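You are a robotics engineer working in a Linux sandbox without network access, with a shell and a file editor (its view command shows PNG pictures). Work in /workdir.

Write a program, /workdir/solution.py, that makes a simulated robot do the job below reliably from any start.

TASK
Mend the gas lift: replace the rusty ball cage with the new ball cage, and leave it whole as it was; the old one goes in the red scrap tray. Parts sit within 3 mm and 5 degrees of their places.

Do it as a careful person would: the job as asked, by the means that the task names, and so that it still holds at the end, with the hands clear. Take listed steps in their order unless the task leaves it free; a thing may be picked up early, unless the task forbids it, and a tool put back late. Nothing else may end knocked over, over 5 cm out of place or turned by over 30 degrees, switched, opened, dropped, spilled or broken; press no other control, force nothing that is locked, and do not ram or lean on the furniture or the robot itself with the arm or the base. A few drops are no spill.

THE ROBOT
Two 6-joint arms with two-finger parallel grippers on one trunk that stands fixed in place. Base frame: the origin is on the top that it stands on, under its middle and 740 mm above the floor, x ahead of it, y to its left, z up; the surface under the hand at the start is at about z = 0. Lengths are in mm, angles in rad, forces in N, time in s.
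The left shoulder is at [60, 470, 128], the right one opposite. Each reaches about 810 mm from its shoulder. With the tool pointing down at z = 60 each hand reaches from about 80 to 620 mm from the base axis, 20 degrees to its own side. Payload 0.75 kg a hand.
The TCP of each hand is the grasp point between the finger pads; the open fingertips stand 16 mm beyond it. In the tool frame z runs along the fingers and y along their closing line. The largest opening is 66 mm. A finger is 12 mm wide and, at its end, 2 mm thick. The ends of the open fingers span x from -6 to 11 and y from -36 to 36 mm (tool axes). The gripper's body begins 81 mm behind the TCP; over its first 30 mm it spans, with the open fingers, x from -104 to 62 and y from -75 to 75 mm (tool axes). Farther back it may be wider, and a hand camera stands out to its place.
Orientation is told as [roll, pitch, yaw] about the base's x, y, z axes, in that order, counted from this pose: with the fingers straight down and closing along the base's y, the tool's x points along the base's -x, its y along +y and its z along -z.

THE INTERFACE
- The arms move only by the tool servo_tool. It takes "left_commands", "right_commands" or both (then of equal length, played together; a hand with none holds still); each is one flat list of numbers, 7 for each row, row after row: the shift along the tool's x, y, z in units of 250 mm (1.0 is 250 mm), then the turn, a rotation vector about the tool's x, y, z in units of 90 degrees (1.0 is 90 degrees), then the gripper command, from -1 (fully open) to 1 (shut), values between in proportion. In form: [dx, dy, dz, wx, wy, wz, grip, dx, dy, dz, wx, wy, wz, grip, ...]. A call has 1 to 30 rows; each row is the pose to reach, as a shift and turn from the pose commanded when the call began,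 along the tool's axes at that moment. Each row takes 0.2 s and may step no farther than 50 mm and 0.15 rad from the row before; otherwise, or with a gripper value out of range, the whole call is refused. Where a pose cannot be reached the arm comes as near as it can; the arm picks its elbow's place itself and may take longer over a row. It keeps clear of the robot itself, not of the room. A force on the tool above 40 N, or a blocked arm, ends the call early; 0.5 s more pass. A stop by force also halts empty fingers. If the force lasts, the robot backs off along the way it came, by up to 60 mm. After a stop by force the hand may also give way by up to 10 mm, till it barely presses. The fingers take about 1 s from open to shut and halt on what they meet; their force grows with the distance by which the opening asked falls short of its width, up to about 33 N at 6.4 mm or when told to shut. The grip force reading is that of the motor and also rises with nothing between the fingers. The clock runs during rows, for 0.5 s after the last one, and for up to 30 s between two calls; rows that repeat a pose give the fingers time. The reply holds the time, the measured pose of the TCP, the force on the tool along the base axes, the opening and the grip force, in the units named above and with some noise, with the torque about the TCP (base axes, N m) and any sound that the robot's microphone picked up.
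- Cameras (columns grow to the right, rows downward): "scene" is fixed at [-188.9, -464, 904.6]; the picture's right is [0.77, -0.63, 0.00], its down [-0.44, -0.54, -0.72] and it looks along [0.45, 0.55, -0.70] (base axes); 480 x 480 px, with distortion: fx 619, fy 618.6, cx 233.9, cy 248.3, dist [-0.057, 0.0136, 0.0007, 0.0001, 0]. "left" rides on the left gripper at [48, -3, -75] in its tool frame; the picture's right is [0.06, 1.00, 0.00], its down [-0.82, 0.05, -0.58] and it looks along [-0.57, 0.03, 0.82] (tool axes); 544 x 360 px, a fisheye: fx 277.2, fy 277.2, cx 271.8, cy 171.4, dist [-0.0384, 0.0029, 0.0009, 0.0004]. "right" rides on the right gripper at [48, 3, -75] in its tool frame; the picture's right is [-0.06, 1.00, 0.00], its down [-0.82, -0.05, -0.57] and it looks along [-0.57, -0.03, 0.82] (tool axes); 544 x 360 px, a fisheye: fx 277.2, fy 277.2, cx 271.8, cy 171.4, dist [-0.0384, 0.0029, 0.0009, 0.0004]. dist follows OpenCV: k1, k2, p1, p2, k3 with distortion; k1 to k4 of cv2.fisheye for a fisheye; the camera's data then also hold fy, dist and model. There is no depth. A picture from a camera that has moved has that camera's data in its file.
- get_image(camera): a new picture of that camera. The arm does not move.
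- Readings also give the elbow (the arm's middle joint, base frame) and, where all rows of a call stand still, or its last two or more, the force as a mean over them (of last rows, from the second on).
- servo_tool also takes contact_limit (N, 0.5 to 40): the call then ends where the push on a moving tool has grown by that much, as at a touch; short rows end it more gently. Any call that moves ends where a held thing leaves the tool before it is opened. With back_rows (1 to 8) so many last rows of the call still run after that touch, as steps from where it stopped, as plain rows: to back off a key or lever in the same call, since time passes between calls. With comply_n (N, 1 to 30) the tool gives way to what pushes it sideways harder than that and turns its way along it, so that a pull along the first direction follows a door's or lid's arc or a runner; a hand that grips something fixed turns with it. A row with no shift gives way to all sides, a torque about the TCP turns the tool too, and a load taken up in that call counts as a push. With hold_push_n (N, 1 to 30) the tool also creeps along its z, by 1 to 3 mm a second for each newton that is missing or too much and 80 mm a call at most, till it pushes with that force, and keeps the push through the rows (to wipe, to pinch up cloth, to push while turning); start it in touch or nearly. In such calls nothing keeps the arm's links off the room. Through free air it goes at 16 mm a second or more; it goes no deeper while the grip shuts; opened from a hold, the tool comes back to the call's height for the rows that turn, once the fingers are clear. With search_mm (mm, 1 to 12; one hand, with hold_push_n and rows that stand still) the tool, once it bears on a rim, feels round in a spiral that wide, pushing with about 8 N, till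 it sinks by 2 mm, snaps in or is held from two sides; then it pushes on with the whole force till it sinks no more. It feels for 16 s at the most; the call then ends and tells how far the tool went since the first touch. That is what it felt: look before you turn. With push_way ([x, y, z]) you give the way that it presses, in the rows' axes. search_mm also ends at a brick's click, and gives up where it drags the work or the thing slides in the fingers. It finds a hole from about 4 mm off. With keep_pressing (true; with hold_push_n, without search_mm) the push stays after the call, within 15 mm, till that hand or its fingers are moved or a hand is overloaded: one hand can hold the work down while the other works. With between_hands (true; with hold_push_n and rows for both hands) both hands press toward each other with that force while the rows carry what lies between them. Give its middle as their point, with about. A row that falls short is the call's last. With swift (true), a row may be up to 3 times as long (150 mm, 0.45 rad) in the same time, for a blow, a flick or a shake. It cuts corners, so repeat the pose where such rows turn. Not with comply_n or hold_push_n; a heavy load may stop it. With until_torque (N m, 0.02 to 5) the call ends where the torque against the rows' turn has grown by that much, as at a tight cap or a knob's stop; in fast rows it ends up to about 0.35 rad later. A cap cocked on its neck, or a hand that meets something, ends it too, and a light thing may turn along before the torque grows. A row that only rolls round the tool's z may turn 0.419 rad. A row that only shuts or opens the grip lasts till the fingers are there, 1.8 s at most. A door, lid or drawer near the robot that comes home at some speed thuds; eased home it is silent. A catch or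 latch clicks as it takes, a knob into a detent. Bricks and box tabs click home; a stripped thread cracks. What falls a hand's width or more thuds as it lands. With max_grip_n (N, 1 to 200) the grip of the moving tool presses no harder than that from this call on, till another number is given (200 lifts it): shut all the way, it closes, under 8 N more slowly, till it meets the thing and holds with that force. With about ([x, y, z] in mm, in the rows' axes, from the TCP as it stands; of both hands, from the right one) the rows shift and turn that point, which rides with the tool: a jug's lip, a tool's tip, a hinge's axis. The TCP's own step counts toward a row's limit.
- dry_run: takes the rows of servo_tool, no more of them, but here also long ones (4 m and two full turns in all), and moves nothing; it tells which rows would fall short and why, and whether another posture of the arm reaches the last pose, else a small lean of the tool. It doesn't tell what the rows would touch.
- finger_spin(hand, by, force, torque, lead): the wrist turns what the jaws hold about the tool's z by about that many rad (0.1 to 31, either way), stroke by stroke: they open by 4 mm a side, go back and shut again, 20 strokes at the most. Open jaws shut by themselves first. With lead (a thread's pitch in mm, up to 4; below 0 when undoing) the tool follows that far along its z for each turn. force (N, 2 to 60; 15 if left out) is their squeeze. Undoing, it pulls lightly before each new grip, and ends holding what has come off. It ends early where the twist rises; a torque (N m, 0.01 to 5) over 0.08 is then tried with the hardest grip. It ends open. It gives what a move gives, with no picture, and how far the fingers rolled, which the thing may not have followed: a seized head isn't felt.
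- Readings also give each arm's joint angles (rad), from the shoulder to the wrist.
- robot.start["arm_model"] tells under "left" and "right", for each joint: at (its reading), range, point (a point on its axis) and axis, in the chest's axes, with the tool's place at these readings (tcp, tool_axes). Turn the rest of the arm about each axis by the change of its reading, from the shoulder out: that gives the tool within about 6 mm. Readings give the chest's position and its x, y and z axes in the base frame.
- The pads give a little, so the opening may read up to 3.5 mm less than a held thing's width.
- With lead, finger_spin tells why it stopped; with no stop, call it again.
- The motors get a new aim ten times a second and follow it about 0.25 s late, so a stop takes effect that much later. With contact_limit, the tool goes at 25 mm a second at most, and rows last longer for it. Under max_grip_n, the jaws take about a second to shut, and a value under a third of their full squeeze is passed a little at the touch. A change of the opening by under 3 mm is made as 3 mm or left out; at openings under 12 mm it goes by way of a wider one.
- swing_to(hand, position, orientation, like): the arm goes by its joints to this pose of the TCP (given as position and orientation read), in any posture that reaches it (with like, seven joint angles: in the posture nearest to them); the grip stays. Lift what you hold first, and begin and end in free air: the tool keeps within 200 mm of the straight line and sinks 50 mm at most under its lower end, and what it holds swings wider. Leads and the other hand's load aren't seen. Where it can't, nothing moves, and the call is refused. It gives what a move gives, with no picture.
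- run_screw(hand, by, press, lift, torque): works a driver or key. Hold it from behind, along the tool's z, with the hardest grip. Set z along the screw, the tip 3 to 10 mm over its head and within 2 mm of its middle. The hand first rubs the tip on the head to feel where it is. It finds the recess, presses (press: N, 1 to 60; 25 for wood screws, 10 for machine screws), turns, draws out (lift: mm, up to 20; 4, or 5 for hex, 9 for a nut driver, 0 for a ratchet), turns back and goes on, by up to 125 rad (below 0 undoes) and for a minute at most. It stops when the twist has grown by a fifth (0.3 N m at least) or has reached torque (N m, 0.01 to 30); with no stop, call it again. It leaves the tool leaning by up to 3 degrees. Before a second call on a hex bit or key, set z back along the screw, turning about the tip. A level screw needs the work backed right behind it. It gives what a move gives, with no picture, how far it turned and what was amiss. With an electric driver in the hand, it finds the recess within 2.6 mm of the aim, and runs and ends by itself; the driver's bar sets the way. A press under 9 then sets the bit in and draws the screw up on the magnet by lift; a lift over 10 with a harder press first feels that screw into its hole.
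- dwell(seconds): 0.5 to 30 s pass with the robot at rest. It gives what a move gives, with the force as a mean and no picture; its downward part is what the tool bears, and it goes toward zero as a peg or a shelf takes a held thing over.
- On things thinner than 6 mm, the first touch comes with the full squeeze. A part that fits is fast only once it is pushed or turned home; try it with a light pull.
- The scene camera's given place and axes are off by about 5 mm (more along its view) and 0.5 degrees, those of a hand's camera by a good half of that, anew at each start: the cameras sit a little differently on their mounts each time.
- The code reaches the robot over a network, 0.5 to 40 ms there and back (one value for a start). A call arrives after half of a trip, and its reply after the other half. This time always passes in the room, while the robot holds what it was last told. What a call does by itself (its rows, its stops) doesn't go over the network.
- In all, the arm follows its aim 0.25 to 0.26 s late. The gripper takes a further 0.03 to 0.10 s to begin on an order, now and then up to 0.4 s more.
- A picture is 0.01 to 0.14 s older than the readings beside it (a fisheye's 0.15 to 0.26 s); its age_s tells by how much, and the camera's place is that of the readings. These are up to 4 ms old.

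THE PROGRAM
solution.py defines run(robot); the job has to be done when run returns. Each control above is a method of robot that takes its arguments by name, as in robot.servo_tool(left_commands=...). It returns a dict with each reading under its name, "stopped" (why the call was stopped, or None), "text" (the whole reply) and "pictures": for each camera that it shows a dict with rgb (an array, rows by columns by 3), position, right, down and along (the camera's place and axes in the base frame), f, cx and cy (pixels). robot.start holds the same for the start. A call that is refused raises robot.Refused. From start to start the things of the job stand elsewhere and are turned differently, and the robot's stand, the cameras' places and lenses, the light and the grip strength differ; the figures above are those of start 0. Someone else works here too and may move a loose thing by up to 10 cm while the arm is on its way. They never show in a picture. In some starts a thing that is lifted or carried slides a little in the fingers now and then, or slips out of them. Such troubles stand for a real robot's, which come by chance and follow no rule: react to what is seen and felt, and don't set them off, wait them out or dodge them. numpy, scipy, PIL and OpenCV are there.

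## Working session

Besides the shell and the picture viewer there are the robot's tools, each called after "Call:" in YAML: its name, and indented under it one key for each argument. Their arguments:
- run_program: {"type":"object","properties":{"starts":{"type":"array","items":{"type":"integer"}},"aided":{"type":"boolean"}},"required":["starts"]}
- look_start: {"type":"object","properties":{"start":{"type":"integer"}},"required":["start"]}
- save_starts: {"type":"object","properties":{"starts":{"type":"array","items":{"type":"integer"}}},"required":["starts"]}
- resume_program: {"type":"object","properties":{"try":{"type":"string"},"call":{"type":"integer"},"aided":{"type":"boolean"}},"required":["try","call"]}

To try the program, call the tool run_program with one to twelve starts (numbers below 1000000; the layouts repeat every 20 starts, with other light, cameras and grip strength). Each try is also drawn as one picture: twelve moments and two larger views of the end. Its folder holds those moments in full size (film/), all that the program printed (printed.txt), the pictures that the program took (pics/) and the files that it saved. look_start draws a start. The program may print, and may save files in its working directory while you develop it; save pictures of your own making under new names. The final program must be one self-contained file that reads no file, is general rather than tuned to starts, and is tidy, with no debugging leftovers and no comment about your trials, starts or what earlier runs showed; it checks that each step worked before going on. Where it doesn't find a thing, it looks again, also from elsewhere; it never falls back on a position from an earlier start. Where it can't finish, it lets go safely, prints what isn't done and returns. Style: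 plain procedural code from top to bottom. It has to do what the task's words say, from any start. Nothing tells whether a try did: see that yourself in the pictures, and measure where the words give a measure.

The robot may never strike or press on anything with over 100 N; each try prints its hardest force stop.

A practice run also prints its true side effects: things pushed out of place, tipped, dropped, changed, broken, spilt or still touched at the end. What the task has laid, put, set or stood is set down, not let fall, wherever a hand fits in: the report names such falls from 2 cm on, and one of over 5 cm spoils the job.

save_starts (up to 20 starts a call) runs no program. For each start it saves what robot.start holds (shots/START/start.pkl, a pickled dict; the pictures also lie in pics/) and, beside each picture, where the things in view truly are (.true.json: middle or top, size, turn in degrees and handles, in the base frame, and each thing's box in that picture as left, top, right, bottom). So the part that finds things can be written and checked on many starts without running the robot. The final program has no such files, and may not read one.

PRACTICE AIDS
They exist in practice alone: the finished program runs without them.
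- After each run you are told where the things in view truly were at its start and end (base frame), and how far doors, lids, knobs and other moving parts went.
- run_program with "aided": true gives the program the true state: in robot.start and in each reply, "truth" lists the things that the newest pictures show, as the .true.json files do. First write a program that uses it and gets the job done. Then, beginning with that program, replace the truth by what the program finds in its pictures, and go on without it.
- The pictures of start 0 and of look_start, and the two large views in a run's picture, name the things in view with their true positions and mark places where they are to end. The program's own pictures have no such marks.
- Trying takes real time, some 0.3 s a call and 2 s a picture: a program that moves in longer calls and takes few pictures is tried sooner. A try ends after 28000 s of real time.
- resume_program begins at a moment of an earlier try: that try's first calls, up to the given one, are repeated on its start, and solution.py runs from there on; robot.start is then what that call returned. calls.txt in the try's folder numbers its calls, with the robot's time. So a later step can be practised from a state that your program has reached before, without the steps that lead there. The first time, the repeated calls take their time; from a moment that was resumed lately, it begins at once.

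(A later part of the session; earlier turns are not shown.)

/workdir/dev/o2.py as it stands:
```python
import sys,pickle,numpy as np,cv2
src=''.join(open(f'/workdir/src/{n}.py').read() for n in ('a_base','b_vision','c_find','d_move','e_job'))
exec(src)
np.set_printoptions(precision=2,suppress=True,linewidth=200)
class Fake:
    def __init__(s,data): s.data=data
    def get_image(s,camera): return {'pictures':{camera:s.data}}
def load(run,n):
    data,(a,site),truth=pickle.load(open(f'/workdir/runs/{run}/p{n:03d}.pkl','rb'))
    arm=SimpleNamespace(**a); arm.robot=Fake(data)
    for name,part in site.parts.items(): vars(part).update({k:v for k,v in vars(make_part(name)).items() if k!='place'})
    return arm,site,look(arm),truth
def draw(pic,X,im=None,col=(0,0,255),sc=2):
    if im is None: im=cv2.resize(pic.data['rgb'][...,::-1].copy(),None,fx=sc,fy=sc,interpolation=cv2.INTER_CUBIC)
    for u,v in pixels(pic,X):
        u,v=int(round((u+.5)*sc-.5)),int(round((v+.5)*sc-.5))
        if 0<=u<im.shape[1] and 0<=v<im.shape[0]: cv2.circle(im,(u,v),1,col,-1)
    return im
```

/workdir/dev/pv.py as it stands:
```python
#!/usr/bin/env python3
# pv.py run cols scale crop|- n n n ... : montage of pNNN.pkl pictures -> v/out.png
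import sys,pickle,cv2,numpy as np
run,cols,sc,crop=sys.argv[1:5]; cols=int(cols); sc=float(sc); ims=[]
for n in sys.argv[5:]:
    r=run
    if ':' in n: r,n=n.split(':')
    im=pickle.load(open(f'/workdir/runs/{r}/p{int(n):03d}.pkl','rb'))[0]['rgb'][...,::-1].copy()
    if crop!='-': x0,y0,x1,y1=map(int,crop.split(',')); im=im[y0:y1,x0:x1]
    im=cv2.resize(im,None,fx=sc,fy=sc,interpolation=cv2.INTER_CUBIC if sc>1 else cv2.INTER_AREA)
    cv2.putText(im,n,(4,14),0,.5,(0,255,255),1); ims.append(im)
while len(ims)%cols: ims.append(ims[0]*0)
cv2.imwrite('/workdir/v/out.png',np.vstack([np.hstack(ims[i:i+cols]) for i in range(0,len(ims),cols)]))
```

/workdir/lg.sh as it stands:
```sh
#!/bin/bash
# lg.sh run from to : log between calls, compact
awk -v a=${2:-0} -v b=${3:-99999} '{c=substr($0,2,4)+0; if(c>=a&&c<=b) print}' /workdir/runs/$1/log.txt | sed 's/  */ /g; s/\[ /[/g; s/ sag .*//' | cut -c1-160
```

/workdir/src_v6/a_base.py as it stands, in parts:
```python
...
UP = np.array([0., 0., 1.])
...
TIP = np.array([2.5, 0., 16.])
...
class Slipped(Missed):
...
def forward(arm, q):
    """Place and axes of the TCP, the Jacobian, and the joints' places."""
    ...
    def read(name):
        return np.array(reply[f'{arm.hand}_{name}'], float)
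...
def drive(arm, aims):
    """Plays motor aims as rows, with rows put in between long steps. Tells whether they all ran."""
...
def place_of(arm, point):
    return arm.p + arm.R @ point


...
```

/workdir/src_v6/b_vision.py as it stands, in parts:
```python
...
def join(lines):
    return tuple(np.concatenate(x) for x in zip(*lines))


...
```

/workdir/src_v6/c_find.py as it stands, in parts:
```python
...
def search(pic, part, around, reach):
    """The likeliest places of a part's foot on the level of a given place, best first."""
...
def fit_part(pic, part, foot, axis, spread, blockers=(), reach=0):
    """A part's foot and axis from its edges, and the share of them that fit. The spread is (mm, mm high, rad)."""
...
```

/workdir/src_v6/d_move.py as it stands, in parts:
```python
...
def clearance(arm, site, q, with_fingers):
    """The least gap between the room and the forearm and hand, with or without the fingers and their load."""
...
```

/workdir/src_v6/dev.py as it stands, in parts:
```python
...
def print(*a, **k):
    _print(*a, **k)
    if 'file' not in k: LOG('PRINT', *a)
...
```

```bash
cd /workdir && ./lg.sh 034_start17 803 900 | cut -c1-170 | head -150
```

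```text
[803 816.2] slide [300.3 -101.2 263.5] miss [-1.4 -3.4 8.2] F [-4.1 -8.2 -6.5]
[803 816.2] ===== cap put_on real 988
[804 817.5] grip 67 -> 65.9 tip [298.2 -103.7 273.9] F [-3.0 -5.5 -4.4]
[805 822.7] travel True [301.8 -469.4 105.0] miss [2.3 0.6 -3.3] [1.0 1.1 -0.1]
[806 822.7] look p056 tip [304.1 -468.8 101.7] w 65.9 
[806 822.7] identify cap None None
[807 824.7] travel True [311.8 -469.3 205.0] miss [-2.3 -2.7 -3.1] [0.9 1.0 -0.2]
[808 824.7] look p057 tip [309.5 -472.0 201.9] w 65.9 
[808 824.7] fit_part cap 0.72 [310.8 -472.9 -6.0] d [2.8 -1.8 -6.0] tilt [0.2 0.0]
[808 824.7] identify cap [310.8 -472.9 -6.0] [0.0 0.0 1.0]
[809 827.1] travel True [310.8 -472.9 59.0] miss [2.9 3.5 -2.9] [0.8 0.3 0.3]
[810 827.1] look p058 tip [313.7 -469.3 56.2] w 65.9 
[810 827.1] identify cap None None
[811 829.7] travel True [241.6 -399.5 205.0] miss [-0.2 -4.4 1.9] [0.1 -0.2 -0.5]
[812 829.7] look p059 tip [241.4 -403.9 206.9] w 65.9 
[812 829.7] fit_part cap 0.82 [316.5 -471.0 -7.6] d [5.4 -3.4 -7.6] tilt [-0.5 0.0]
[812 829.7] identify cap [316.5 -471.0 -7.6] [0.0 0.0 1.0]
[813 832.5] travel True [316.5 -471.0 57.4] miss [2.2 4.9 -3.9] [0.9 0.3 0.5]
[814 832.5] look p060 tip [318.8 -466.0 53.5] w 65.9 
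[814 832.5] identify cap None None
[814 832.5] travel False [242.0 -539.5 205.0] miss [76.8 73.5 -151.5] [0.9 0.2 21.2]
[815 838.2] travel True [290.6 -101.1 280.0] miss [-4.8 -5.4 11.4] [0.5 -1.6 -0.6]
[816 838.2] look p061 tip [285.8 -106.5 291.4] w 65.9 
[816 838.2] fit_part cap 0.41 [414.1 345.2 1.4] d [-0.0 1.0 1.4] tilt [-0.1 0.1]
[816 838.2] fit_part cap 0.42 [308.1 -94.7 1.5] d [0.0 0.8 1.5] tilt [0.1 -0.4]
[816 838.2] identify cap None None
[817 840.6] travel True [398.9 -205.3 280.0] miss [-1.8 -4.9 1.4] [0.1 -0.1 -0.6]
[818 840.6] look p062 tip [397.1 -210.2 281.4] w 65.9 
[818 840.6] identify cap None None
[819 843.7] travel True [176.4 -150.5 280.0] miss [-1.7 0.1 6.8] [0.8 -1.1 -0.0]
[820 843.7] look p063 tip [174.7 -150.4 286.8] w 65.9 
[820 843.7] fit_part cap 0.45 [276.4 597.0 -0.1] d [2.8 -0.6 -0.1] tilt [-0.1 0.0]
[820 843.7] fit_part cap 0.40 [416.7 357.0 3.1] d [-3.4 2.4 3.1] tilt [-0.1 0.0]
[820 843.7] identify cap None None
[821 846.5] travel True [143.3 -78.7 280.0] miss [-2.0 -0.4 0.7] [-0.2 -0.5 -0.1]
[822 846.5] look p064 tip [141.2 -79.1 280.7] w 65.9 
[822 846.5] fit_part cap 0.43 [415.8 362.6 -1.4] d [-1.9 0.4 -1.4] tilt [-0.0 -0.1]
[822 846.5] identify cap None None
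[823 848.8] travel True [235.0 -190.1 280.0] miss [1.0 0.9 0.6] [0.2 0.2 -0.3]
[824 848.8] look p065 tip [236.0 -189.2 280.6] w 65.9 
[824 848.8] fit_part cap 0.47 [422.7 -40.6 4.4] d [-3.4 -2.5 4.4] tilt [0.3 -0.2]
[824 848.8] identify cap None None
[825 851.2] travel True [345.9 -305.0 280.0] miss [-0.2 -3.0 -2.8] [0.5 1.1 -0.6]
[826 851.2] look p066 tip [345.7 -308.0 277.2] w 65.9 
[826 851.2] fit_part cap 0.41 [285.0 -82.8 2.9] d [0.2 -4.9 2.9] tilt [-0.4 0.0]
[826 851.2] fit_part cap 0.47 [342.8 -477.7 1.0] d [-1.9 -2.5 1.0] tilt [0.2 0.2]
[826 851.2] identify cap None None
[827 854.5] travel True [107.0 -204.1 280.0] miss [-2.5 3.7 -1.6] [-0.0 -0.7 -0.0]
[828 854.5] look p067 tip [104.5 -200.4 278.4] w 65.9 
[828 854.5] fit_part cap 0.43 [-121.7 -196.0 4.5] d [1.7 0.6 4.5] tilt [0.4 0.5]
[828 854.5] identify cap None None
[829 858.6] travel True [276.8 -431.8 280.0] miss [0.9 -3.1 -2.7] [1.6 1.3 0.1]
[830 858.6] look p068 tip [277.7 -434.9 277.3] w 65.9 
[830 858.6] fit_part cap 0.58 [315.1 -472.0 -5.0] d [2.5 -1.3 -5.0] tilt [-0.4 0.1]
[830 858.6] identify cap [315.1 -472.0 -5.0] [0.0 0.0 1.0]
[831 861.6] travel True [315.1 -472.0 60.0] miss [0.7 5.3 -4.7] [1.0 1.0 0.6]
[832 861.6] look p069 tip [315.8 -466.7 55.3] w 65.9 
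[832 861.6] identify cap None None
[833 864.8] travel True [456.2 -414.3 280.0] miss [-4.6 -2.3 1.3] [0.4 0.5 -0.6]
[834 864.8] look p070 tip [451.6 -416.6 281.3] w 65.9 
[834 864.8] identify cap None None
[835 867.9] travel True [215.7 -314.4 280.0] miss [-0.6 -3.9 2.7] [-0.2 -1.1 -0.4]
[836 867.9] look p071 tip [215.0 -318.4 282.7] w 65.9 
[836 867.9] fit_part cap 0.68 [325.0 -469.3 -6.4] d [4.4 -4.2 -6.4] tilt [-0.2 0.5]
[836 867.9] fit_part cap 0.42 [419.9 -28.1 -4.1] d [0.9 -2.7 -4.1] tilt [0.1 0.2]
[836 867.9] identify cap [325.0 -469.3 -6.4] [0.0 0.0 1.0]
[837 872.7] travel True [325.0 -469.3 58.6] miss [2.8 3.6 -3.4] [0.9 0.7 0.2]
[838 872.7] look p072 tip [327.7 -465.6 55.2] w 65.9 
[838 872.7] identify cap None None
[839 872.7] STOPPED stopped in row 20 (right hand): the arm was blocked (upper arm on something outside); the commanded pose is now the measured one
[839 877.3] PRINT cap: the arm was stopped on its way; trying again
[840 878.2] grip 67 -> 65.9 tip [292.9 -299.7 280.2] F [-0.4 -0.3 -3.8]
[841 882.4] travel True [301.8 -469.4 105.0] miss [3.9 1.3 8.3] [-0.5 0.2 0.1]
[842 882.4] look p073 tip [305.7 -468.1 113.3] w 65.9 
[842 882.4] fit_part cap 0.77 [311.2 -472.1 -6.6] d [3.8 -0.5 -6.6] tilt [0.3 0.1]
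[842 882.4] identify cap [311.2 -472.1 -6.6] [0.0 0.0 1.0]
[843 884.1] travel True [311.2 -472.1 58.4] miss [3.0 0.9 3.4] [-0.2 0.1 0.2]
[844 884.1] look p074 tip [314.2 -471.2 61.8] w 65.9 
[844 884.1] identify cap None None
[845 886.4] travel True [311.8 -469.3 205.0] miss [2.4 -0.0 3.0] [-0.2 0.0 -0.2]
[846 886.4] look p075 tip [314.2 -469.4 208.0] w 65.9 
[846 886.4] fit_part cap 0.72 [311.6 -473.2 -6.0] d [2.2 -1.0 -6.0] tilt [-0.2 0.0]
[846 886.4] identify cap [311.6 -473.2 -6.0] [0.0 0.0 1.0]
[847 888.8] travel True [311.6 -473.2 59.0] miss [2.6 1.0 2.2] [-0.1 0.0 0.1]
[848 888.8] look p076 tip [314.2 -472.1 61.2] w 65.9 
[848 888.8] identify cap None None
[849 891.1] travel True [241.6 -399.5 205.0] miss [0.1 -0.9 0.2] [-0.5 -0.2 -0.6]
[850 891.1] look p077 tip [241.7 -400.4 205.2] w 65.9 
[850 891.1] fit_part cap 0.73 [317.8 -470.2 -6.7] d [5.5 -3.4 -6.7] tilt [-0.3 0.2]
[850 891.1] identify cap [317.8 -470.2 -6.7] [0.0 0.0 1.0]
[851 893.9] travel True [317.8 -470.2 58.3] miss [1.1 -0.1 -0.5] [-0.1 0.2 -0.2]
[852 893.9] look p078 tip [318.9 -470.3 57.8] w 65.9 
[852 893.9] identify cap None None
[852 893.9] travel False [242.0 -539.5 205.0] miss [76.9 69.2 -147.2] [-0.0 0.2 20.7]
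[853 899.6] travel True [290.6 -101.1 280.0] miss [0.5 -0.1 4.8] [-0.4 -1.0 -0.5]
[854 899.6] look p079 tip [291.1 -101.2 284.8] w 65.9 
[854 899.6] identify cap None None
[855 902.1] travel True [398.9 -205.3 280.0] miss [1.4 -1.8 1.9] [-0.5 -0.5 -0.6]
[856 902.1] look p080 tip [400.3 -207.1 281.9] w 65.9 
[856 902.1] identify cap None None
[857 905.2] travel True [176.4 -150.5 280.0] miss [1.6 -0.5 -0.9] [0.1 -1.1 -0.4]
[858 905.2] look p081 tip [178.0 -151.0 279.1] w 65.9 
[858 905.2] fit_part cap 0.44 [295.9 545.2 -0.9] d [2.8 -0.1 -0.9] tilt [-0.1 0.4]
[858 905.2] identify cap None None
[859 907.9] travel True [143.3 -78.7 280.0] miss [0.6 -1.0 0.2] [-0.4 -0.6 -0.1]
[860 907.9] look p082 tip [143.9 -79.7 280.2] w 65.9 
[860 907.9] fit_part cap 0.40 [412.9 359.9 0.9] d [-0.6 1.1 0.9] tilt [0.1 -0.1]
[860 907.9] fit_part cap 0.41 [11.8 -12.0 2.2] d [1.4 -0.6 2.2] tilt [-0.3 0.2]
[860 907.9] identify cap None None
[861 910.1] travel True [235.0 -190.1 280.0] miss [1.8 0.8 -1.9] [0.1 -0.3 -0.3]
[862 910.1] look p083 tip [236.8 -189.3 278.1] w 65.9 
[862 910.1] fit_part cap 0.53 [423.9 -41.6 3.3] d [-2.6 -2.3 3.3] tilt [-0.2 -0.0]
[862 910.1] fit_part cap 0.45 [-23.3 -27.3 -1.7] d [1.6 0.4 -1.7] tilt [0.1 0.3]
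[862 910.1] identify cap [423.9 -41.6 3.3] [0.0 0.0 1.0]
[863 915.0] travel True [423.9 -41.6 68.3] miss [1.5 1.4 17.3] [1.4 -1.0 -0.2]
[864 915.0] look p084 tip [425.3 -40.1 85.5] w 65.6 
[864 915.0] fit_part cap 0.41 [462.3 -60.3 -0.5] d [0.5 -0.7 -0.5] tilt [-0.2 -0.1]
[864 915.0] identify cap None None
[865 920.2] travel True [345.9 -305.0 280.0] miss [1.3 -0.7 -3.6] [-0.5 0.8 -0.4]
[866 920.2] look p085 tip [347.2 -305.7 276.4] w 65.9 
[866 920.2] fit_part cap 0.45 [285.1 -85.6 4.5] d [-1.2 -2.6 4.5] tilt [-0.5 -0.1]
[866 920.2] fit_part cap 0.43 [343.4 -478.2 0.1] d [-2.7 -1.8 0.1] tilt [0.1 -0.0]
[866 920.2] identify cap None None
[867 923.5] travel True [107.0 -204.1 280.0] miss [1.1 2.8 -4.9] [-0.8 -0.4 -0.2]
[868 923.5] look p086 tip [108.1 -201.3 275.1] w 65.9 
[868 923.5] fit_part cap 0.46 [-122.1 -195.1 1.7] d [-0.6 0.2 1.7] tilt [-0.1 0.3]
[868 923.5] identify cap None None
[869 927.8] travel True [276.8 -431.8 280.0] miss [1.5 -0.5 -3.9] [0.8 1.1 -0.2]
[870 927.8] look p087 tip [278.3 -432.3 276.1] w 65.9 
[870 927.8] fit_part cap 0.66 [315.2 -473.9 -5.9] d [4.1 -2.4 -5.9] tilt [-0.1 -0.0]
[870 927.8] fit_part cap 0.48 [304.7 -134.2 -2.6] d [3.2 -0.2 -2.6] tilt [0.1 -0.2]
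[870 927.8] identify cap [315.2 -473.9 -5.9] [0.0 0.0 1.0]
[871 930.8] travel True [315.2 -473.9 59.1] miss [-3.1 3.0 -1.9] [0.5 0.4 -0.0]
[872 930.8] look p088 tip [312.2 -470.9 57.1] w 65.9 
[872 930.8] fit_part cap 0.47 [309.9 -471.3 -5.5] d [3.1 -0.6 -5.5] tilt [-0.3 0.0]
[872 930.8] identify cap None None
[873 934.0] travel True [456.2 -414.3 280.0] miss [-0.7 0.4 3.1] [0.4 -0.2 -0.1]
[874 934.0] look p089 tip [455.5 -414.0 283.1] w 65.9 
[874 934.0] fit_part cap 0.40 [320.3 -100.2 -1.3] d [-4.7 -1.5 -1.3] tilt [0.1 0.1]
[874 934.0] identify cap None None
[875 937.1] travel True [215.7 -314.4 280.0] miss [0.1 0.4 -0.6] [-0.1 -0.4 0.2]
[876 937.1] look p090 tip [215.7 -314.0 279.4] w 65.9 
[876 937.1] fit_part cap 0.73 [325.5 -469.3 -6.8] d [4.8 -4.4 -6.8] tilt [-0.2 0.6]
[876 937.1] fit_part cap 0.46 [444.2 -33.9 0.2] d [0.0 -2.9 0.2] tilt [-0.0 -0.2]
[876 937.1] identify cap [325.5 -469.3 -6.8] [0.0 0.0 1.0]
[877 941.9] travel True [325.5 -469.3 58.2] miss [-1.8 2.0 -1.1] [0.6 0.2 -0.4]
[878 941.9] look p091 tip [323.7 -467.3 57.1] w 65.9 
[878 941.9] identify cap None None
[879 941.9] STOPPED stopped in row 21 (right hand): the arm was blocked (upper arm on something outside); the commanded pose is now the measured one
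[879 946.6] PRINT cap: the arm was stopped on its way; trying again
```

```bash
cd /workdir && python3 dev/pv.py 034_start17 2 1 - 58 72 83 84 && ./lg.sh 034_start17 900 930 | cut -c1-150 | head -40
```

```text
[900 977.9] look p101 tip [143.8 -79.6 279.5] w 65.9 
[900 977.9] fit_part cap 0.46 [414.2 361.7 -0.2] d [-2.6 1.6 -0.2] tilt [0.0 0.0]
[900 977.9] identify cap None None
[901 980.2] travel True [235.0 -190.1 280.0] miss [1.2 2.0 -2.4] [0.0 0.2 0.2]
[902 980.2] look p102 tip [236.2 -188.1 277.6] w 65.9 
[902 980.2] fit_part cap 0.47 [438.0 -23.8 -2.6] d [-0.9 4.1 -2.6] tilt [-0.2 0.3]
[902 980.2] identify cap None None
[903 982.7] travel True [345.9 -305.0 280.0] miss [-2.0 -1.6 0.7] [0.2 0.3 -0.1]
[904 982.7] look p103 tip [343.9 -306.6 280.7] w 65.9 
[904 982.7] identify cap None None
[905 985.9] travel True [107.0 -204.1 280.0] miss [1.2 1.3 -3.9] [-0.5 -0.4 0.0]
[906 985.9] look p104 tip [108.2 -202.8 276.1] w 65.9 
[906 985.9] fit_part cap 0.44 [-122.2 -196.5 0.8] d [-0.9 1.4 0.8] tilt [-0.1 0.3]
[906 985.9] identify cap None None
[907 990.0] travel True [276.8 -431.8 280.0] miss [-0.3 2.0 -2.3] [0.9 0.3 -0.1]
[908 990.0] look p105 tip [276.4 -429.8 277.7] w 65.9 
[908 990.0] fit_part cap 0.62 [316.1 -472.5 -5.1] d [4.3 -2.0 -5.1] tilt [0.0 0.0]
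[908 990.0] identify cap [316.1 -472.5 -5.1] [0.0 0.0 1.0]
[909 993.1] travel True [316.1 -472.5 59.9] miss [-1.1 1.6 -2.0] [0.4 0.2 0.3]
[910 993.1] look p106 tip [315.0 -470.9 58.0] w 65.9 
[910 993.1] fit_part cap 0.72 [310.8 -471.9 -6.4] d [3.1 -0.7 -6.4] tilt [0.1 0.1]
[910 993.1] identify cap [310.8 -471.9 -6.4] [0.0 0.0 1.0]
[911 995.1] slide [310.8 -471.9 17.6] miss [-1.3 1.7 -0.2] F [3.6 -0.6 0.4]
[911 995.1] descend [309.6 -470.2 17.4] to [310.8 -471.9 5.6] () F [3.6 -0.6 0.4]
[912 995.8] nudge [0.9 -1.2 -2.4] -> [310.9 -471.4 15.5] F [4.3 0.7 1.5] w 65.9
[913 996.5] nudge [-0.0 -0.3 -2.3] -> [310.1 -472.0 12.6] F [5.6 -1.1 0.6] w 65.9
[914 997.2] nudge [0.5 0.1 -2.3] -> [311.2 -471.2 11.1] F [5.7 0.2 0.8] w 65.9
[915 997.9] nudge [-0.3 -0.5 -2.3] -> [311.3 -470.8 8.8] F [5.7 0.6 2.0] w 65.9
[916 998.7] nudge [-0.3 -0.8 -2.3] -> [309.8 -472.0 5.4] F [5.8 -0.2 1.0] w 65.9
[916 998.7] descended False miss [-1.0 -0.1 -0.2]
[917 1000.3] grip 0 -> 51.0 tip [309.8 -472.5 5.0] F [3.8 0.2 1.6]
[917 1000.3] GRASPED cap w 51.0 tip-foot [-1.1 -0.6 11.4]
[918 1002.0] slide [309.8 -472.5 40.0] miss [-1.1 2.2 1.1] F [-3.7 -0.4 -4.3]
[919 1007.8] travel True [300.3 -101.2 271.5] miss [-0.5 -1.7 8.6] [0.9 -1.0 -0.2]
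[920 1007.8] look p107 tip [299.9 -102.6 291.4] w 51.0 [('colum', [286.0, -88.0, 300.0], 2)]
[920 1007.8] fit_lift 0.81 moves tip by [-0.7 -1.4 -0.0] off [0.3 -0.0 1.2 -6.5 -1.2 -1.6] [300.7 -101.2]
[920 1007.8] fit_part cap 0.79 [299.4 -103.8 280.6] d [0.3 0.6 0.6] tilt [1.2 2.2]
[920 1007.8] load cap [2.4 0.0 26.8] [-3.4 -0.0]
[920 1007.8] descend [299.4 -103.8 280.6] to [300.7 -101.2 218.0] (7,) F [3.5 2.9 5.6]
[921 1008.6] nudge [0.9 1.8 -2.2] -> [299.3 -102.7 279.4] F [-0.4 -1.6 0.6] w 51.0
```

View /workdir/v/out.png

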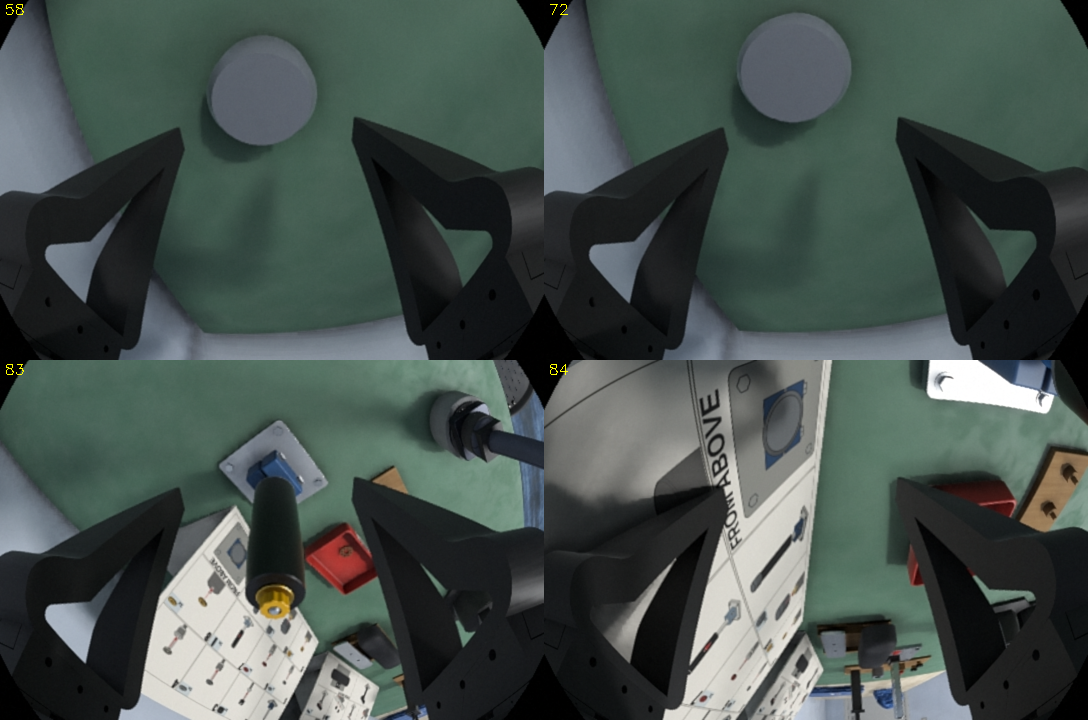

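```bash
cd /workdir && cat > /tmp/t6.py <<'E'
exec(open('/workdir/dev/o2.py').read())
for n in (56,58,60,69,72,74,76,78,88,91,66,70):
    arm,site,pic,truth=load('034_start17',n); part=site.parts['cap']
    out=[]
    for z in (0,-6,6):
        gs=search(pic,part,np.array([315,-471,z]),45)
        if not gs: out.append('none'); continue
        g=gs[0]
        r=[fit_part(pic,part,g,UP,(6,6,.02),reach=rc) for rc in (0,6)]
        out.append(f'z{z}: '+' '.join(f'{x[2]:.2f}@{x[0][2]:.0f}' for x in r))
    print(n,place_of(arm,TIP).round(),out)
E
python3 /tmp/t6.py
```

```text
56 [ 304. -469.  102.] ['z0: 0.35@0 0.37@0', 'z-6: 0.33@-0 0.77@-7', 'z6: 0.38@1 0.38@1']
58 [ 314. -469.   56.] ['z0: 0.23@-0 0.37@-3', 'z-6: 0.78@-6 0.79@-6', 'z6: 0.32@5 0.35@4']
60 [ 319. -466.   53.] ['z0: 0.36@4 0.37@-2', 'z-6: 0.83@-6 0.82@-6', 'z6: 0.36@4 0.36@4']
69 [ 316. -467.   55.] ['z0: 0.24@2 0.45@-4', 'z-6: 0.81@-6 0.81@-6', 'z6: 0.39@4 0.39@4']
72 [ 328. -466.   55.] ['z0: 0.34@4 0.73@-7', 'z-6: 0.74@-7 0.74@-7', 'z6: 0.34@4 0.34@4']
74 [ 314. -471.   62.] ['z0: 0.29@-0 0.41@-3', 'z-6: 0.80@-6 0.80@-6', 'z6: 0.35@5 0.35@5']
76 [ 314. -472.   61.] ['z0: 0.28@0 0.41@-3', 'z-6: 0.80@-6 0.80@-6', 'z6: 0.19@8 0.38@5']
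78 [ 319. -470.   58.] ['z0: 0.30@1 0.35@-3', 'z-6: 0.79@-7 0.78@-7', 'z6: 0.35@4 0.35@4']
88 [ 312. -471.   57.] ['z0: 0.37@-4 0.48@-5', 'z-6: 0.79@-7 0.79@-7', 'z6: 0.35@4 0.35@4']
91 [ 324. -467.   57.] ['z0: 0.77@-6 0.77@-6', 'z-6: 0.77@-6 0.77@-6', 'z6: 0.33@4 0.33@4']
66 [ 346. -308.  277.] ['z0: 0.43@1 0.43@1', 'z-6: 0.48@-5 0.43@-5', 'z6: 0.44@7 0.48@7']
70 [ 452. -417.  281.] ['none', 'none', 'none']
```

```bash
cd /workdir && cat > /tmp/t7.py <<'E'
exec(open('/workdir/dev/o2.py').read())
arm,site,pic,truth=load('034_start17',72)
print(site.centre)
rows=[eval(l) for l in open('/workdir/runs/034_start17/drive.txt')]
for r in rows:
    if r[0] in (839,879,835,837):
        q=np.array(r[3]); p,R,J,pts=forward(arm,q); print(r[0],'q',q,'p',p,'elbow',pts[2],'wrist',pts[4],'clear',clearance(arm,site,q,False))
# extremes of the elbow over all runs of 034
import glob
for d in sorted(glob.glob('/workdir/runs/03[234]_start*')):
    rows=[eval(l) for l in open(d+'/drive.txt')]
    n=len(glob.glob(d+'/p0*.pkl'))
    if n<5: continue
    data,(a,s),truth=pickle.load(open(d+'/p004.pkl','rb'))
    E=np.array([forward(arm,np.array(r[3]))[3][2] for r in rows])
    k=E[:,1].argmin()
    t=[x for x in (truth or []) if 'cap' in x['name']]
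    print(d[-12:],'lift est',s.centre[:2].round(),'true',t[0]['centre'][:2] if t else None,'min elbow y',E[k].round(),'call',rows[k][0],'min elbow x',E[:,0].min().round())
E
python3 /tmp/t7.py
```

```text
[ 300.35 -101.2     0.  ]
835 q [ 0.78 -0.44  1.74  0.1   1.83  0.04] p [ 199.58 -304.28  305.31] elbow [   7.52 -522.5   424.85] wrist [ 212.27 -318.11  504.13] clear 33.6526177776351
837 q [-0.   -0.13  2.25  0.13  1.04  0.02] p [ 332.98 -447.99   77.62] elbow [  80.35 -470.08  433.34] wrist [ 335.76 -470.71  276.01] clear 44.51056673553944
839 q [ 0.61 -0.55  1.91  0.14  1.29  0.03] p [ 275.29 -288.21  302.21] elbow [ -26.57 -530.45  415.18] wrist [ 214.17 -362.57  477.19] clear 25.41108027783548
879 q [ 0.65 -0.53  1.9   0.11  1.27  0.03] p [ 276.91 -277.29  304.2 ] elbow [ -20.59 -531.75  416.64] wrist [ 212.71 -353.24  477.39] clear 24.168786591786784
/032_start10 lift est [ 287. -159.] true [313.0, -469.0] min elbow y [  36. -504.  431.] call 752 min elbow x 4.0
/032_start11 lift est [213. -81.] true [309.0, -476.0] min elbow y [  48. -493.  433.] call 201 min elbow x 7.0
/032_start12 lift est [ 295. -161.] true [305.0, -466.0] min elbow y [  33. -505.  431.] call 549 min elbow x 5.0
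/032_start13 lift est [ 292. -154.] true [303.0, -472.0] min elbow y [  54. -573.  416.] call 396 min elbow x 5.0
/032_start14 lift est [ 287. -156.] true [309.0, -471.0] min elbow y [  39. -499.  432.] call 517 min elbow x 5.0
/032_start15 lift est [276. -84.] true [317.0, -473.0] min elbow y [  39. -529.  428.] call 319 min elbow x -36.0
s/032_start3 lift est [ 288. -161.] true [311.0, -465.0] min elbow y [  35. -505.  431.] call 578 min elbow x 4.0
s/032_start4 lift est [281. -86.] true [317.0, -471.0] min elbow y [  47. -493.  433.] call 223 min elbow x 6.0
s/032_start6 lift est [ 355. -159.] true [314.0, -468.0] min elbow y [ -36. -510.  416.] call 780 min elbow x -36.0
s/032_start7 lift est [ 355. -159.] true [314.0, -468.0] min elbow y [  48. -492.  433.] call 208 min elbow x 5.0
s/032_start8 lift est [ 250. -120.] true [309.0, -466.0] min elbow y [  51. -509.  431.] call 401 min elbow x 7.0
s/032_start9 lift est [222. -88.] true [306.0, -470.0] min elbow y [  40. -527.  428.] call 242 min elbow x 6.0
/033_start12 lift est [ 295. -161.] true [304.0, -465.0] min elbow y [  36. -501.  432.] call 618 min elbow x 3.0
/033_start16 lift est [ 358. -155.] true [307.0, -471.0] min elbow y [  40. -528.  428.] call 230 min elbow x 5.0
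/033_start17 lift est [ 298. -100.] true [310.0, -458.0] min elbow y [ -16. -533.  418.] call 595 min elbow x -43.0
/033_start18 lift est [277. -84.] true [316.0, -473.0] min elbow y [  39. -506.  431.] call 366 min elbow x 7.0
/033_start19 lift est [288. -77.] true [302.0, -479.0] min elbow y [  32. -503.  431.] call 458 min elbow x 6.0
/033_start33 lift est [ 292. -154.] true [305.0, -473.0] min elbow y [ -34. -508.  417.] call 636 min elbow x -34.0
/033_start35 lift est [276. -84.] true [318.0, -472.0] min elbow y [  38. -532.  427.] call 281 min elbow x -37.0
/033_start48 lift est [ 247. -119.] true [312.0, -468.0] min elbow y [  36. -534.  426.] call 639 min elbow x -41.0
/033_start50 lift est [ 282. -155.] true [312.0, -473.0] min elbow y [  40. -498.  432.] call 578 min elbow x 4.0
/033_start55 lift est [276. -85.] true [318.0, -473.0] min elbow y [  48. -493.  433.] call 204 min elbow x 4.0
/033_start71 lift est [213. -81.] true [309.0, -476.0] min elbow y [  46. -494.  433.] call 289 min elbow x 6.0
/033_start93 lift est [ 291. -154.] true [306.0, -473.0] min elbow y [  42. -495.  432.] call 499 min elbow x 4.0Traceback (most recent call last):
  File "/tmp/t7.py", line 18, in <module>
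    print(d[-12:],'lift est',s.centre[:2].round(),'true',t[0]['centre'][:2] if t else None,'min elbow y',E[k].round(),'call',rows[k][0],'min elbow x',E[:,0].min().round())
                             ~~~~~~~~^^^^
TypeError: 'NoneType' object is not subscriptable
```

```bash
cd /workdir && grep -n -i -E "STOPPED|PRINT|=====" runs/034_start102/log.txt | cut -c1-150 | head -40; ./lg.sh 034_start102 $(grep "===== column put_on" runs/034_start102/log.txt | sed -E 's/^\[ *([0-9]+).*/\1/') 9999 | head -150
```

```text
7:[   4    5.7] ===== cap park real 6
57:[  40   44.9] ===== clip park real 62
105:[  74   83.5] ===== brass washer park real 98
150:[ 106  121.9] ===== column park real 170
206:[ 148  175.3] ===== fibre washer park real 247
225:[ 162  192.2] PRINT fibre washer: it is not on the lift; trying again
226:[ 162  192.2] ===== column park real 262
312:[ 223  264.1] ===== race park real 351
357:[ 255  300.9] ===== rusty cage scrap real 393
414:[ 296  346.5] ===== new cage put_on real 438
514:[ 369  417.6] ===== race put_on real 502
593:[ 431  476.9] ===== fibre washer put_on real 568
674:[ 493  536.2] ===== column put_on real 639
752:[ 539  592.9] STOPPED stopped in row 6 (right hand): the held thing left the tool; the commanded pose is now the measured one
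753:[ 539  595.1] PRINT column: it slipped out of the fingers; trying again
848:[ 612  672.1] ===== brass washer put_on real 844
923:[ 669  728.2] ===== clip put_on real 927
1001:[ 727  785.8] ===== cap put_on real 982
1104:[ 803  860.8] PRINT Done: the new ball cage is in, the lift is whole, and the rusty cage lies in the scrap tray.
[493 536.2] slide [292.8 -87.3 263.5] miss [-1.6 -1.1 5.5] F [-2.0 -2.2 -1.3]
[493 536.2] ===== column put_on real 639
[494 537.5] grip 63 -> 62.8 tip [291.4 -88.2 269.1] F [-0.4 -1.8 -0.3]
[495 540.9] travel True [424.6 -275.3 229.5] miss [0.5 2.1 -0.2] [0.2 0.2 0.1]
[496 540.9] look p039 tip [425.0 -273.1 229.3] w 62.8 
[496 540.9] fit_part column 0.76 [431.2 -270.4 -2.0] d [0.6 -0.3 -2.0] tilt [-0.0 0.3]
[496 540.9] identify column [431.2 -270.4 -2.0] [0.0 0.0 1.0]
[497 543.4] travel True [431.2 -270.4 187.5] miss [0.3 1.6 1.6] [0.5 -0.1 -0.0]
[498 543.4] look p040 tip [433.7 -267.6 184.8] w 62.8 
[498 543.4] fit_part column 0.65 [432.8 -268.9 -0.4] d [2.0 0.1 -0.4] tilt [-0.4 -0.2]
[498 543.4] identify column [432.8 -268.9 -0.4] [0.0 0.0 1.0]
[499 546.1] slide [432.8 -268.9 116.6] miss [-0.6 0.1 1.6] F [2.7 0.2 0.2]
[500 546.1] look p041 tip [434.5 -267.6 113.8] w 62.8 
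[500 546.1] fit_part column 0.84 [431.5 -269.5 1.5] d [-1.3 -0.6 2.0] tilt [0.2 -0.0]
[500 546.1] descend [432.3 -268.8 118.1] to [431.5 -269.5 106.5] () F [2.7 0.2 0.2]
[501 546.9] nudge [-0.5 -0.5 -2.3] -> [432.1 -268.5 117.0] F [4.3 3.1 2.5] w 62.8
[502 547.6] nudge [-0.4 -0.7 -2.3] -> [431.8 -269.3 115.2] F [3.0 2.5 2.6] w 62.8
[503 548.4] nudge [-0.2 -0.1 -2.5] -> [432.2 -269.7 112.8] F [3.3 1.0 2.5] w 62.8
[504 549.1] nudge [-0.5 0.1 -2.6] -> [431.6 -269.5 110.4] F [4.6 1.8 2.3] w 62.8
[505 549.9] nudge [-0.0 -0.0 -2.8] -> [431.2 -269.3 107.6] F [3.5 0.8 2.8] w 62.8
[506 550.6] nudge [0.2 -0.2 -0.6] -> [431.4 -269.7 107.2] F [1.7 2.4 2.8] w 62.8
[507 551.3] nudge [0.1 0.2 -0.6] -> [431.7 -270.3 105.4] F [4.1 0.8 2.3] w 62.8
[507 551.3] descended False miss [0.1 -0.8 -1.1]
[508 553.0] grip 0 -> 49.6 tip [433.9 -268.7 101.3] F [4.6 2.1 4.3]
[508 553.0] GRASPED column w 49.6 tip-foot [-1.3 -1.1 106.0]
[509 555.2] slide [433.9 -268.7 136.3] miss [-1.7 -0.4 -5.4] F [-2.0 -0.4 -7.1]
[510 558.1] travel True [329.6 -238.4 271.5] miss [-2.3 -0.5 -1.4] [-0.2 0.3 -0.0]
[511 558.1] look p042 tip [331.6 -231.9 369.6] w 48.0 [('outer', [321.0, -239.0, 322.0], 3), ('colum', [305.0, -468.0, 18.0], 0)]
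[511 558.1] fit_lift 0.69 moves tip by [-0.8 0.6 -1.5] off [0.3 0.1 0.0 -1.4 -0.8 3.4] [292.1 -87.1]
[511 558.1] fit_part column 0.39 [322.5 -242.0 268.9] d [-2.8 -4.1 0.3] tilt [3.3 3.8]
[511 558.1] fit_part column 0.47 [322.4 -242.1 267.9] d [-2.8 -4.2 -0.8] tilt [3.3 3.7]
[511 558.1] load column [58.9 -0.3 98.3] [-31.1 0.2]
[512 562.0] slide [292.8 -87.3 271.5] miss [-1.0 -0.3 0.4] F [-2.0 -4.9 -10.0]
[513 563.8] slide [292.1 -87.1 241.0] miss [0.8 1.4 17.4] F [2.6 2.5 14.3]
[513 563.8] descend [292.9 -85.7 258.4] to [292.1 -87.1 220.0] (7,) F [2.6 2.5 14.3]
[514 564.5] nudge [-0.5 -1.0 -2.3] -> [293.0 -85.7 258.4] F [2.9 4.3 17.3] w 48.0
[515 565.2] nudge [-0.6 -1.0 -2.2] -> [292.4 -86.4 258.6] F [4.1 5.1 18.7] w 48.0
[516 565.9] nudge [-0.2 -0.5 -2.2] -> [292.4 -86.6 258.6] F [4.0 5.1 20.2] w 48.0
[516 565.9] descended True miss [0.3 0.5 38.6]
[517 567.4] slide [291.2 -86.2 241.0] miss [0.7 -2.5 17.1] F [-1.6 -3.1 9.7]
[517 567.4] descend [291.8 -88.7 258.1] to [291.2 -86.2 220.0] (7,) F [-1.6 -3.1 9.7]
[518 568.1] nudge [-0.5 1.7 -2.2] -> [291.7 -88.7 258.1] F [0.2 -2.8 14.4] w 47.9
[519 568.9] nudge [-0.4 1.7 -2.2] -> [293.0 -86.0 258.2] F [3.2 0.2 20.5] w 47.9
[519 568.9] descended True miss [1.9 0.2 38.2]
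[520 570.4] slide [292.2 -88.9 241.0] miss [1.9 -1.2 16.5] F [1.8 -0.6 15.0]
[520 570.4] descend [294.2 -90.1 257.5] to [292.2 -88.9 220.0] (7,) F [1.8 -0.6 15.0]
[521 571.1] nudge [-1.3 0.8 -2.2] -> [295.1 -88.9 257.3] F [3.4 1.8 21.7] w 47.9
[521 571.1] descended True miss [2.9 0.0 37.3]
[522 572.6] slide [293.5 -85.4 241.0] miss [3.0 -0.1 16.1] F [1.3 -1.2 14.6]
[522 572.6] descend [296.6 -85.4 257.1] to [293.5 -85.4 220.0] (7,) F [1.3 -1.2 14.6]
[523 573.4] nudge [-2.1 0.1 -2.2] -> [296.0 -85.1 257.0] F [7.1 3.6 25.5] w 47.9
[523 573.4] descended True miss [2.5 0.3 37.0]
[524 574.9] slide [289.5 -87.5 241.0] miss [3.5 -0.4 7.6] F [4.1 0.6 19.6]
[524 574.9] descend [293.1 -87.9 248.6] to [289.5 -87.5 220.0] (7,) F [4.1 0.6 19.6]
[525 575.6] nudge [-2.5 0.3 -2.2] -> [291.9 -88.6 248.4] F [6.1 3.5 24.4] w 47.2
[526 576.3] nudge [-1.6 0.8 -2.2] -> [290.7 -88.0 247.9] F [5.3 3.3 24.8] w 47.4
[526 576.3] descended True miss [1.2 -0.5 27.9]
[527 577.6] slide [294.5 -88.8 241.0] miss [-0.2 -0.2 6.3] F [-4.0 -4.8 3.5]
[527 577.6] descend [294.3 -88.9 247.3] to [294.5 -88.8 220.0] (7,) F [-4.0 -4.8 3.5]
[528 578.4] nudge [0.2 0.1 -2.3] -> [295.8 -87.1 247.0] F [4.0 5.1 24.9] w 47.2
[528 578.4] descended True miss [1.3 1.7 27.0]
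[529 580.1] slide [292.1 -87.1 271.5] miss [-3.6 -0.7 -18.3] F [-2.7 -7.3 -12.5]
[530 585.3] travel True [473.7 -396.9 110.0] miss [-1.0 4.2 -11.1] [0.3 1.9 0.1]
[531 585.3] look p043 tip [483.5 -391.6 198.1] w 47.2 [('outer', [457.0, -394.0, 165.0], 16), ('colum', [305.0, -468.0, 18.0], 0)]
[531 585.3] fit_part column 0.27 [469.9 -387.0 99.1] d [-2.8 5.7 0.2] tilt [5.8 -1.6]
[531 585.3] fit_part column 0.34 [460.4 -391.2 95.3] d [-12.3 1.5 -3.6] tilt [9.2 0.1]
[531 585.3] load column [58.9 -0.3 98.3] [-31.1 0.2]
[532 587.1] slide [473.7 -396.9 14.0] miss [6.6 1.1 3.1] F [7.9 0.2 10.3]
[532 587.1] descend [480.4 -395.8 17.1] to [473.7 -396.9 -16.0] () F [7.9 0.2 10.3]
[533 587.8] nudge [-4.6 -0.7 -2.2] -> [477.3 -396.9 17.0] F [7.3 0.0 9.5] w 47.2
[534 588.5] nudge [-2.5 0.0 -2.3] -> [475.8 -397.0 17.2] F [8.7 -0.6 13.2] w 47.2
[535 589.2] nudge [-1.5 0.1 -2.3] -> [475.3 -396.9 17.1] F [7.9 -0.7 15.1] w 47.2
[535 589.2] descended True miss [1.5 -0.1 33.1]
[536 591.2] slide [477.1 -396.4 156.9] miss [-3.2 -0.1 -14.8] F [0.1 0.2 -4.5]
[537 592.9] travel True [470.9 -382.5 110.0] miss [-4.4 1.1 -8.8] [0.0 1.5 0.3]
[538 592.9] look p044 tip [476.5 -379.5 200.5] w 47.2 [('outer', [450.0, -383.0, 168.0], 16), ('colum', [305.0, -468.0, 18.0], 0)]
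[538 592.9] fit_part column 0.10 [464.3 -377.8 101.3] d [-2.2 3.5 0.1] tilt [4.5 -0.3]
[538 592.9] fit_part column 0.31 [449.9 -380.9 103.2] d [-16.6 0.4 2.0] tilt [11.4 0.8]
[538 592.9] load column [58.9 -0.3 98.3] [-31.1 0.2]
[539 592.9] STOPPED stopped in row 6 (right hand): the held thing left the tool; the commanded pose is now the measured one
[539 595.1] PRINT column: it slipped out of the fingers; trying again
[540 596.4] grip 63 -> 63.1 tip [475.0 -383.2 113.9] F [-0.1 0.6 0.7]
[541 598.9] travel True [463.0 -385.3 229.5] miss [-2.1 0.0 4.6] [0.1 -0.8 -0.3]
[542 598.9] look p045 tip [461.0 -385.2 234.1] w 63.1 
[542 598.9] fit_part column 0.68 [434.2 -398.1 -3.7] d [-0.6 -0.8 -3.7] tilt [0.0 -0.1]
[542 598.9] identify column [434.2 -398.1 -3.7] [0.0 0.0 1.0]
[543 601.6] travel True [434.2 -398.1 185.8] miss [-0.6 -0.1 -1.6] [0.2 0.1 -0.3]
[544 601.6] look p046 tip [436.1 -397.8 179.8] w 63.1 
[544 601.6] fit_part column 0.76 [437.1 -398.2 -3.0] d [5.0 2.0 -3.0] tilt [-0.7 -0.7]
[544 601.6] identify column [437.1 -398.2 -3.0] [0.0 0.0 1.0]
[545 604.1] slide [437.1 -398.2 114.0] miss [0.1 -0.8 2.3] F [3.3 0.5 2.1]
[546 604.1] look p047 tip [439.7 -398.6 112.0] w 63.1 
[546 604.1] fit_part column 0.72 [435.9 -398.2 -0.2] d [-1.2 0.1 2.8] tilt [0.3 -0.4]
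[546 604.1] descend [437.2 -399.0 116.3] to [435.9 -398.2 104.8] () F [3.3 0.5 2.1]
[547 604.8] nudge [-1.0 0.6 -2.3] -> [436.0 -398.1 114.1] F [6.2 0.7 1.7] w 63.1
[548 605.5] nudge [-0.1 -0.1 -2.3] -> [435.3 -397.8 112.3] F [4.0 0.5 2.7] w 63.1
[549 606.4] nudge [0.4 -0.2 -2.3] -> [436.4 -398.3 109.6] F [3.5 1.0 2.4] w 63.1
[550 607.1] nudge [-0.4 0.1 -2.3] -> [436.3 -398.0 108.1] F [3.7 0.1 3.9] w 63.1
[551 607.8] nudge [-0.3 -0.1 -2.4] -> [435.8 -397.9 105.8] F [2.9 0.7 2.0] w 63.1
[552 608.5] nudge [0.1 -0.2 -0.6] -> [435.7 -398.5 104.6] F [3.1 1.5 3.2] w 63.1
[552 608.5] descended False miss [-0.2 -0.3 -0.3]
[553 610.2] grip 0 -> 49.6 tip [438.3 -398.8 99.6] F [0.2 0.6 2.4]
[553 610.2] GRASPED column w 49.6 tip-foot [-1.5 -1.1 106.8]
[554 611.9] slide [438.3 -398.8 134.6] miss [-2.2 -0.7 -4.0] F [-2.8 -1.7 -8.3]
[555 617.0] travel True [329.1 -238.2 271.5] miss [1.7 -0.4 -6.3] [-0.9 0.4 0.0]
[556 617.0] look p048 tip [335.2 -229.9 364.5] w 49.6 [('outer', [328.0, -235.0, 345.0], 4), ('colum', [305.0, -468.0, 18.0], 0)]
[556 617.0] fit_lift 0.68 moves tip by [0.2 -0.4 1.3] off [0.2 0.1 -0.2 -1.4 -0.7 2.4] [292.2 -87.1]
[556 617.0] fit_part column 0.85 [330.6 -239.9 266.8] d [-1.5 -0.6 0.4] tilt [1.6 3.6]
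[556 617.0] load column [60.0 0.2 97.2] [-31.3 -0.1]
[557 620.9] slide [292.1 -87.1 271.5] miss [-2.3 1.8 -2.8] F [-1.4 -2.2 -9.0]
[558 622.6] slide [292.2 -87.1 241.0] miss [-1.5 1.4 -5.1] F [4.1 6.7 4.0]
[558 622.6] descend [290.7 -85.7 235.9] to [292.2 -87.1 220.0] (7,) F [4.1 6.7 4.0]
[559 623.3] nudge [1.0 -1.0 -2.3] -> [292.8 -86.5 232.1] F [4.3 6.8 3.9] w 49.6
[560 624.0] nudge [-0.4 -0.4 -2.0] -> [292.5 -86.4 231.9] F [4.6 6.9 2.0] w 49.6
[561 624.8] nudge [-0.2 -0.5 -2.1] -> [292.2 -87.8 230.4] F [3.8 4.5 1.4] w 49.6
[562 625.5] nudge [-0.1 0.5 -2.3] -> [292.3 -87.5 229.6] F [4.2 5.9 3.2] w 49.6
[563 626.2] nudge [-0.1 0.3 -2.0] -> [292.2 -87.0 226.8] F [4.6 5.9 2.2] w 49.6
[564 626.9] nudge [0.0 -0.1 -1.9] -> [292.3 -86.7 224.3] F [4.3 5.1 3.2] w 49.6
[565 627.6] nudge [-0.1 -0.3 -1.9] -> [291.1 -87.1 221.5] F [1.2 3.8 0.0] w 49.6
[566 628.4] nudge [0.7 -0.0 -1.5] -> [291.9 -88.1 220.7] F [2.8 6.8 1.9] w 49.6
[567 629.2] nudge [0.2 0.7 -0.6] -> [292.2 -88.3 220.6] F [1.9 1.2 -1.0] w 49.6
[568 629.9] nudge [0.0 0.8 -0.6] -> [292.2 -88.3 220.6] F [3.3 3.7 1.8] w 49.6
[569 630.6] nudge [0.0 0.8 -0.6] -> [292.1 -85.8 217.6] F [5.0 5.7 2.8] w 49.6
[569 630.6] descended False miss [-0.0 1.4 -2.4]
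[570 632.8] slide [292.2 -87.1 161.0] miss [0.1 -1.3 -0.5] F [2.8 4.8 -0.3]
[570 632.8] descend [292.3 -88.5 160.5] to [292.2 -87.1 143.0] (7,) F [2.8 4.8 -0.3]
[571 633.5] nudge [-0.1 0.9 -2.2] -> [292.0 -87.8 158.5] F [2.8 4.4 1.6] w 49.6
[572 634.2] nudge [0.1 0.5 -2.2] -> [291.8 -87.5 157.4] F [2.2 3.7 1.0] w 49.6
[573 634.9] nudge [0.2 0.3 -2.2] -> [292.0 -87.6 155.8] F [3.7 3.4 0.6] w 49.6
[574 635.6] nudge [0.1 0.3 -2.4] -> [292.1 -87.2 152.9] F [2.1 4.1 0.0] w 49.6
[575 636.4] nudge [0.1 0.1 -2.4] -> [291.9 -87.4 150.5] F [3.2 4.9 0.3] w 49.6
[576 637.1] nudge [0.2 0.2 -2.4] -> [292.0 -86.6 149.6] F [2.5 3.6 0.8] w 49.6
[577 637.8] nudge [0.1 -0.4 -2.5] -> [293.5 -87.5 146.2] F [1.8 3.8 0.5] w 49.6
[578 638.5] nudge [-1.0 0.2 -2.2] -> [293.0 -87.3 143.8] F [3.9 3.7 0.8] w 49.6
[579 639.3] nudge [-0.6 0.1 -0.6] -> [292.4 -87.3 142.3] F [4.3 5.2 0.2] w 49.6
[579 639.3] descended False miss [0.2 -0.2 -0.7]
[580 641.2] slide [292.2 -87.1 207.0] miss [1.0 -0.9 1.7] F [1.0 1.3 -2.5]
[580 641.2] descend [293.2 -88.0 208.7] to [292.2 -87.1 171.0] (7,) F [1.0 1.3 -2.5]
[581 641.9] nudge [-0.7 0.6 -2.2] -> [292.5 -87.6 206.8] F [2.9 2.5 0.5] w 49.6
[582 642.6] nudge [-0.2 0.3 -2.2] -> [292.1 -87.5 205.2] F [2.8 3.8 0.1] w 49.6
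[583 643.4] nudge [0.1 0.3 -2.2] -> [292.1 -87.1 202.1] F [3.8 3.5 0.4] w 49.6
[584 644.1] nudge [0.0 -0.0 -2.2] -> [292.2 -87.3 200.4] F [2.9 4.5 0.6] w 49.6
[585 644.8] nudge [-0.0 0.1 -2.2] -> [292.8 -87.1 197.6] F [4.1 4.6 0.6] w 49.6
[586 645.5] nudge [-0.4 -0.0 -2.2] -> [292.7 -87.2 196.6] F [4.2 3.6 0.7] w 49.6
[587 646.2] nudge [-0.4 0.0 -2.2] -> [292.7 -87.4 195.4] F [4.1 3.1 0.2] w 49.6
[588 647.0] nudge [-0.4 0.2 -2.3] -> [292.5 -87.3 190.0] F [4.8 5.4 0.5] w 49.6
[589 647.7] nudge [-0.2 0.1 -2.1] -> [292.7 -87.4 189.1] F [5.2 4.7 0.9] w 49.6
[590 648.4] nudge [-0.4 0.2 -2.1] -> [292.7 -87.1 188.1] F [4.7 2.2 0.6] w 49.6
[591 649.1] nudge [-0.4 -0.0 -2.2] -> [292.6 -87.5 186.8] F [5.3 3.0 1.1] w 49.6
[592 649.8] nudge [-0.3 0.2 -2.0] -> [292.6 -87.8 182.7] F [4.5 5.2 -0.5] w 49.6
```

```bash
cd /workdir && for d in runs/02[3-9]_start* runs/03*_start*; do grep -H -E "left the tool|slipped" $d/log.txt 2>/dev/null | grep PRINT | sed 's/runs.//; s/.log.txt//' ; done | cut -c1-140; ls -d runs/03[234]_start* runs/028_start* | wc -l
```

```text
023_start2:[ 197  271.2] PRINT rusty cage: it slipped out of the fingers; trying again
023_start5:[ 176  209.9] PRINT fibre washer: it slipped out of the fingers; trying again
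023_start5:[ 223  255.3] PRINT fibre washer: it slipped out of the fingers; trying again
028_start5:[ 244  290.5] PRINT race: it slipped out of the fingers; trying again
032_start13:[  95  104.3] PRINT brass washer: it slipped out of the fingers; trying again
032_start15:[ 214  242.8] PRINT race: it slipped out of the fingers; trying again
032_start15:[ 298  330.7] PRINT rusty cage: it slipped out of the fingers; trying again
034_start102:[ 539  595.1] PRINT column: it slipped out of the fingers; trying again
034_start17:[ 165  190.0] PRINT fibre washer: it slipped out of the fingers; trying again
40
```

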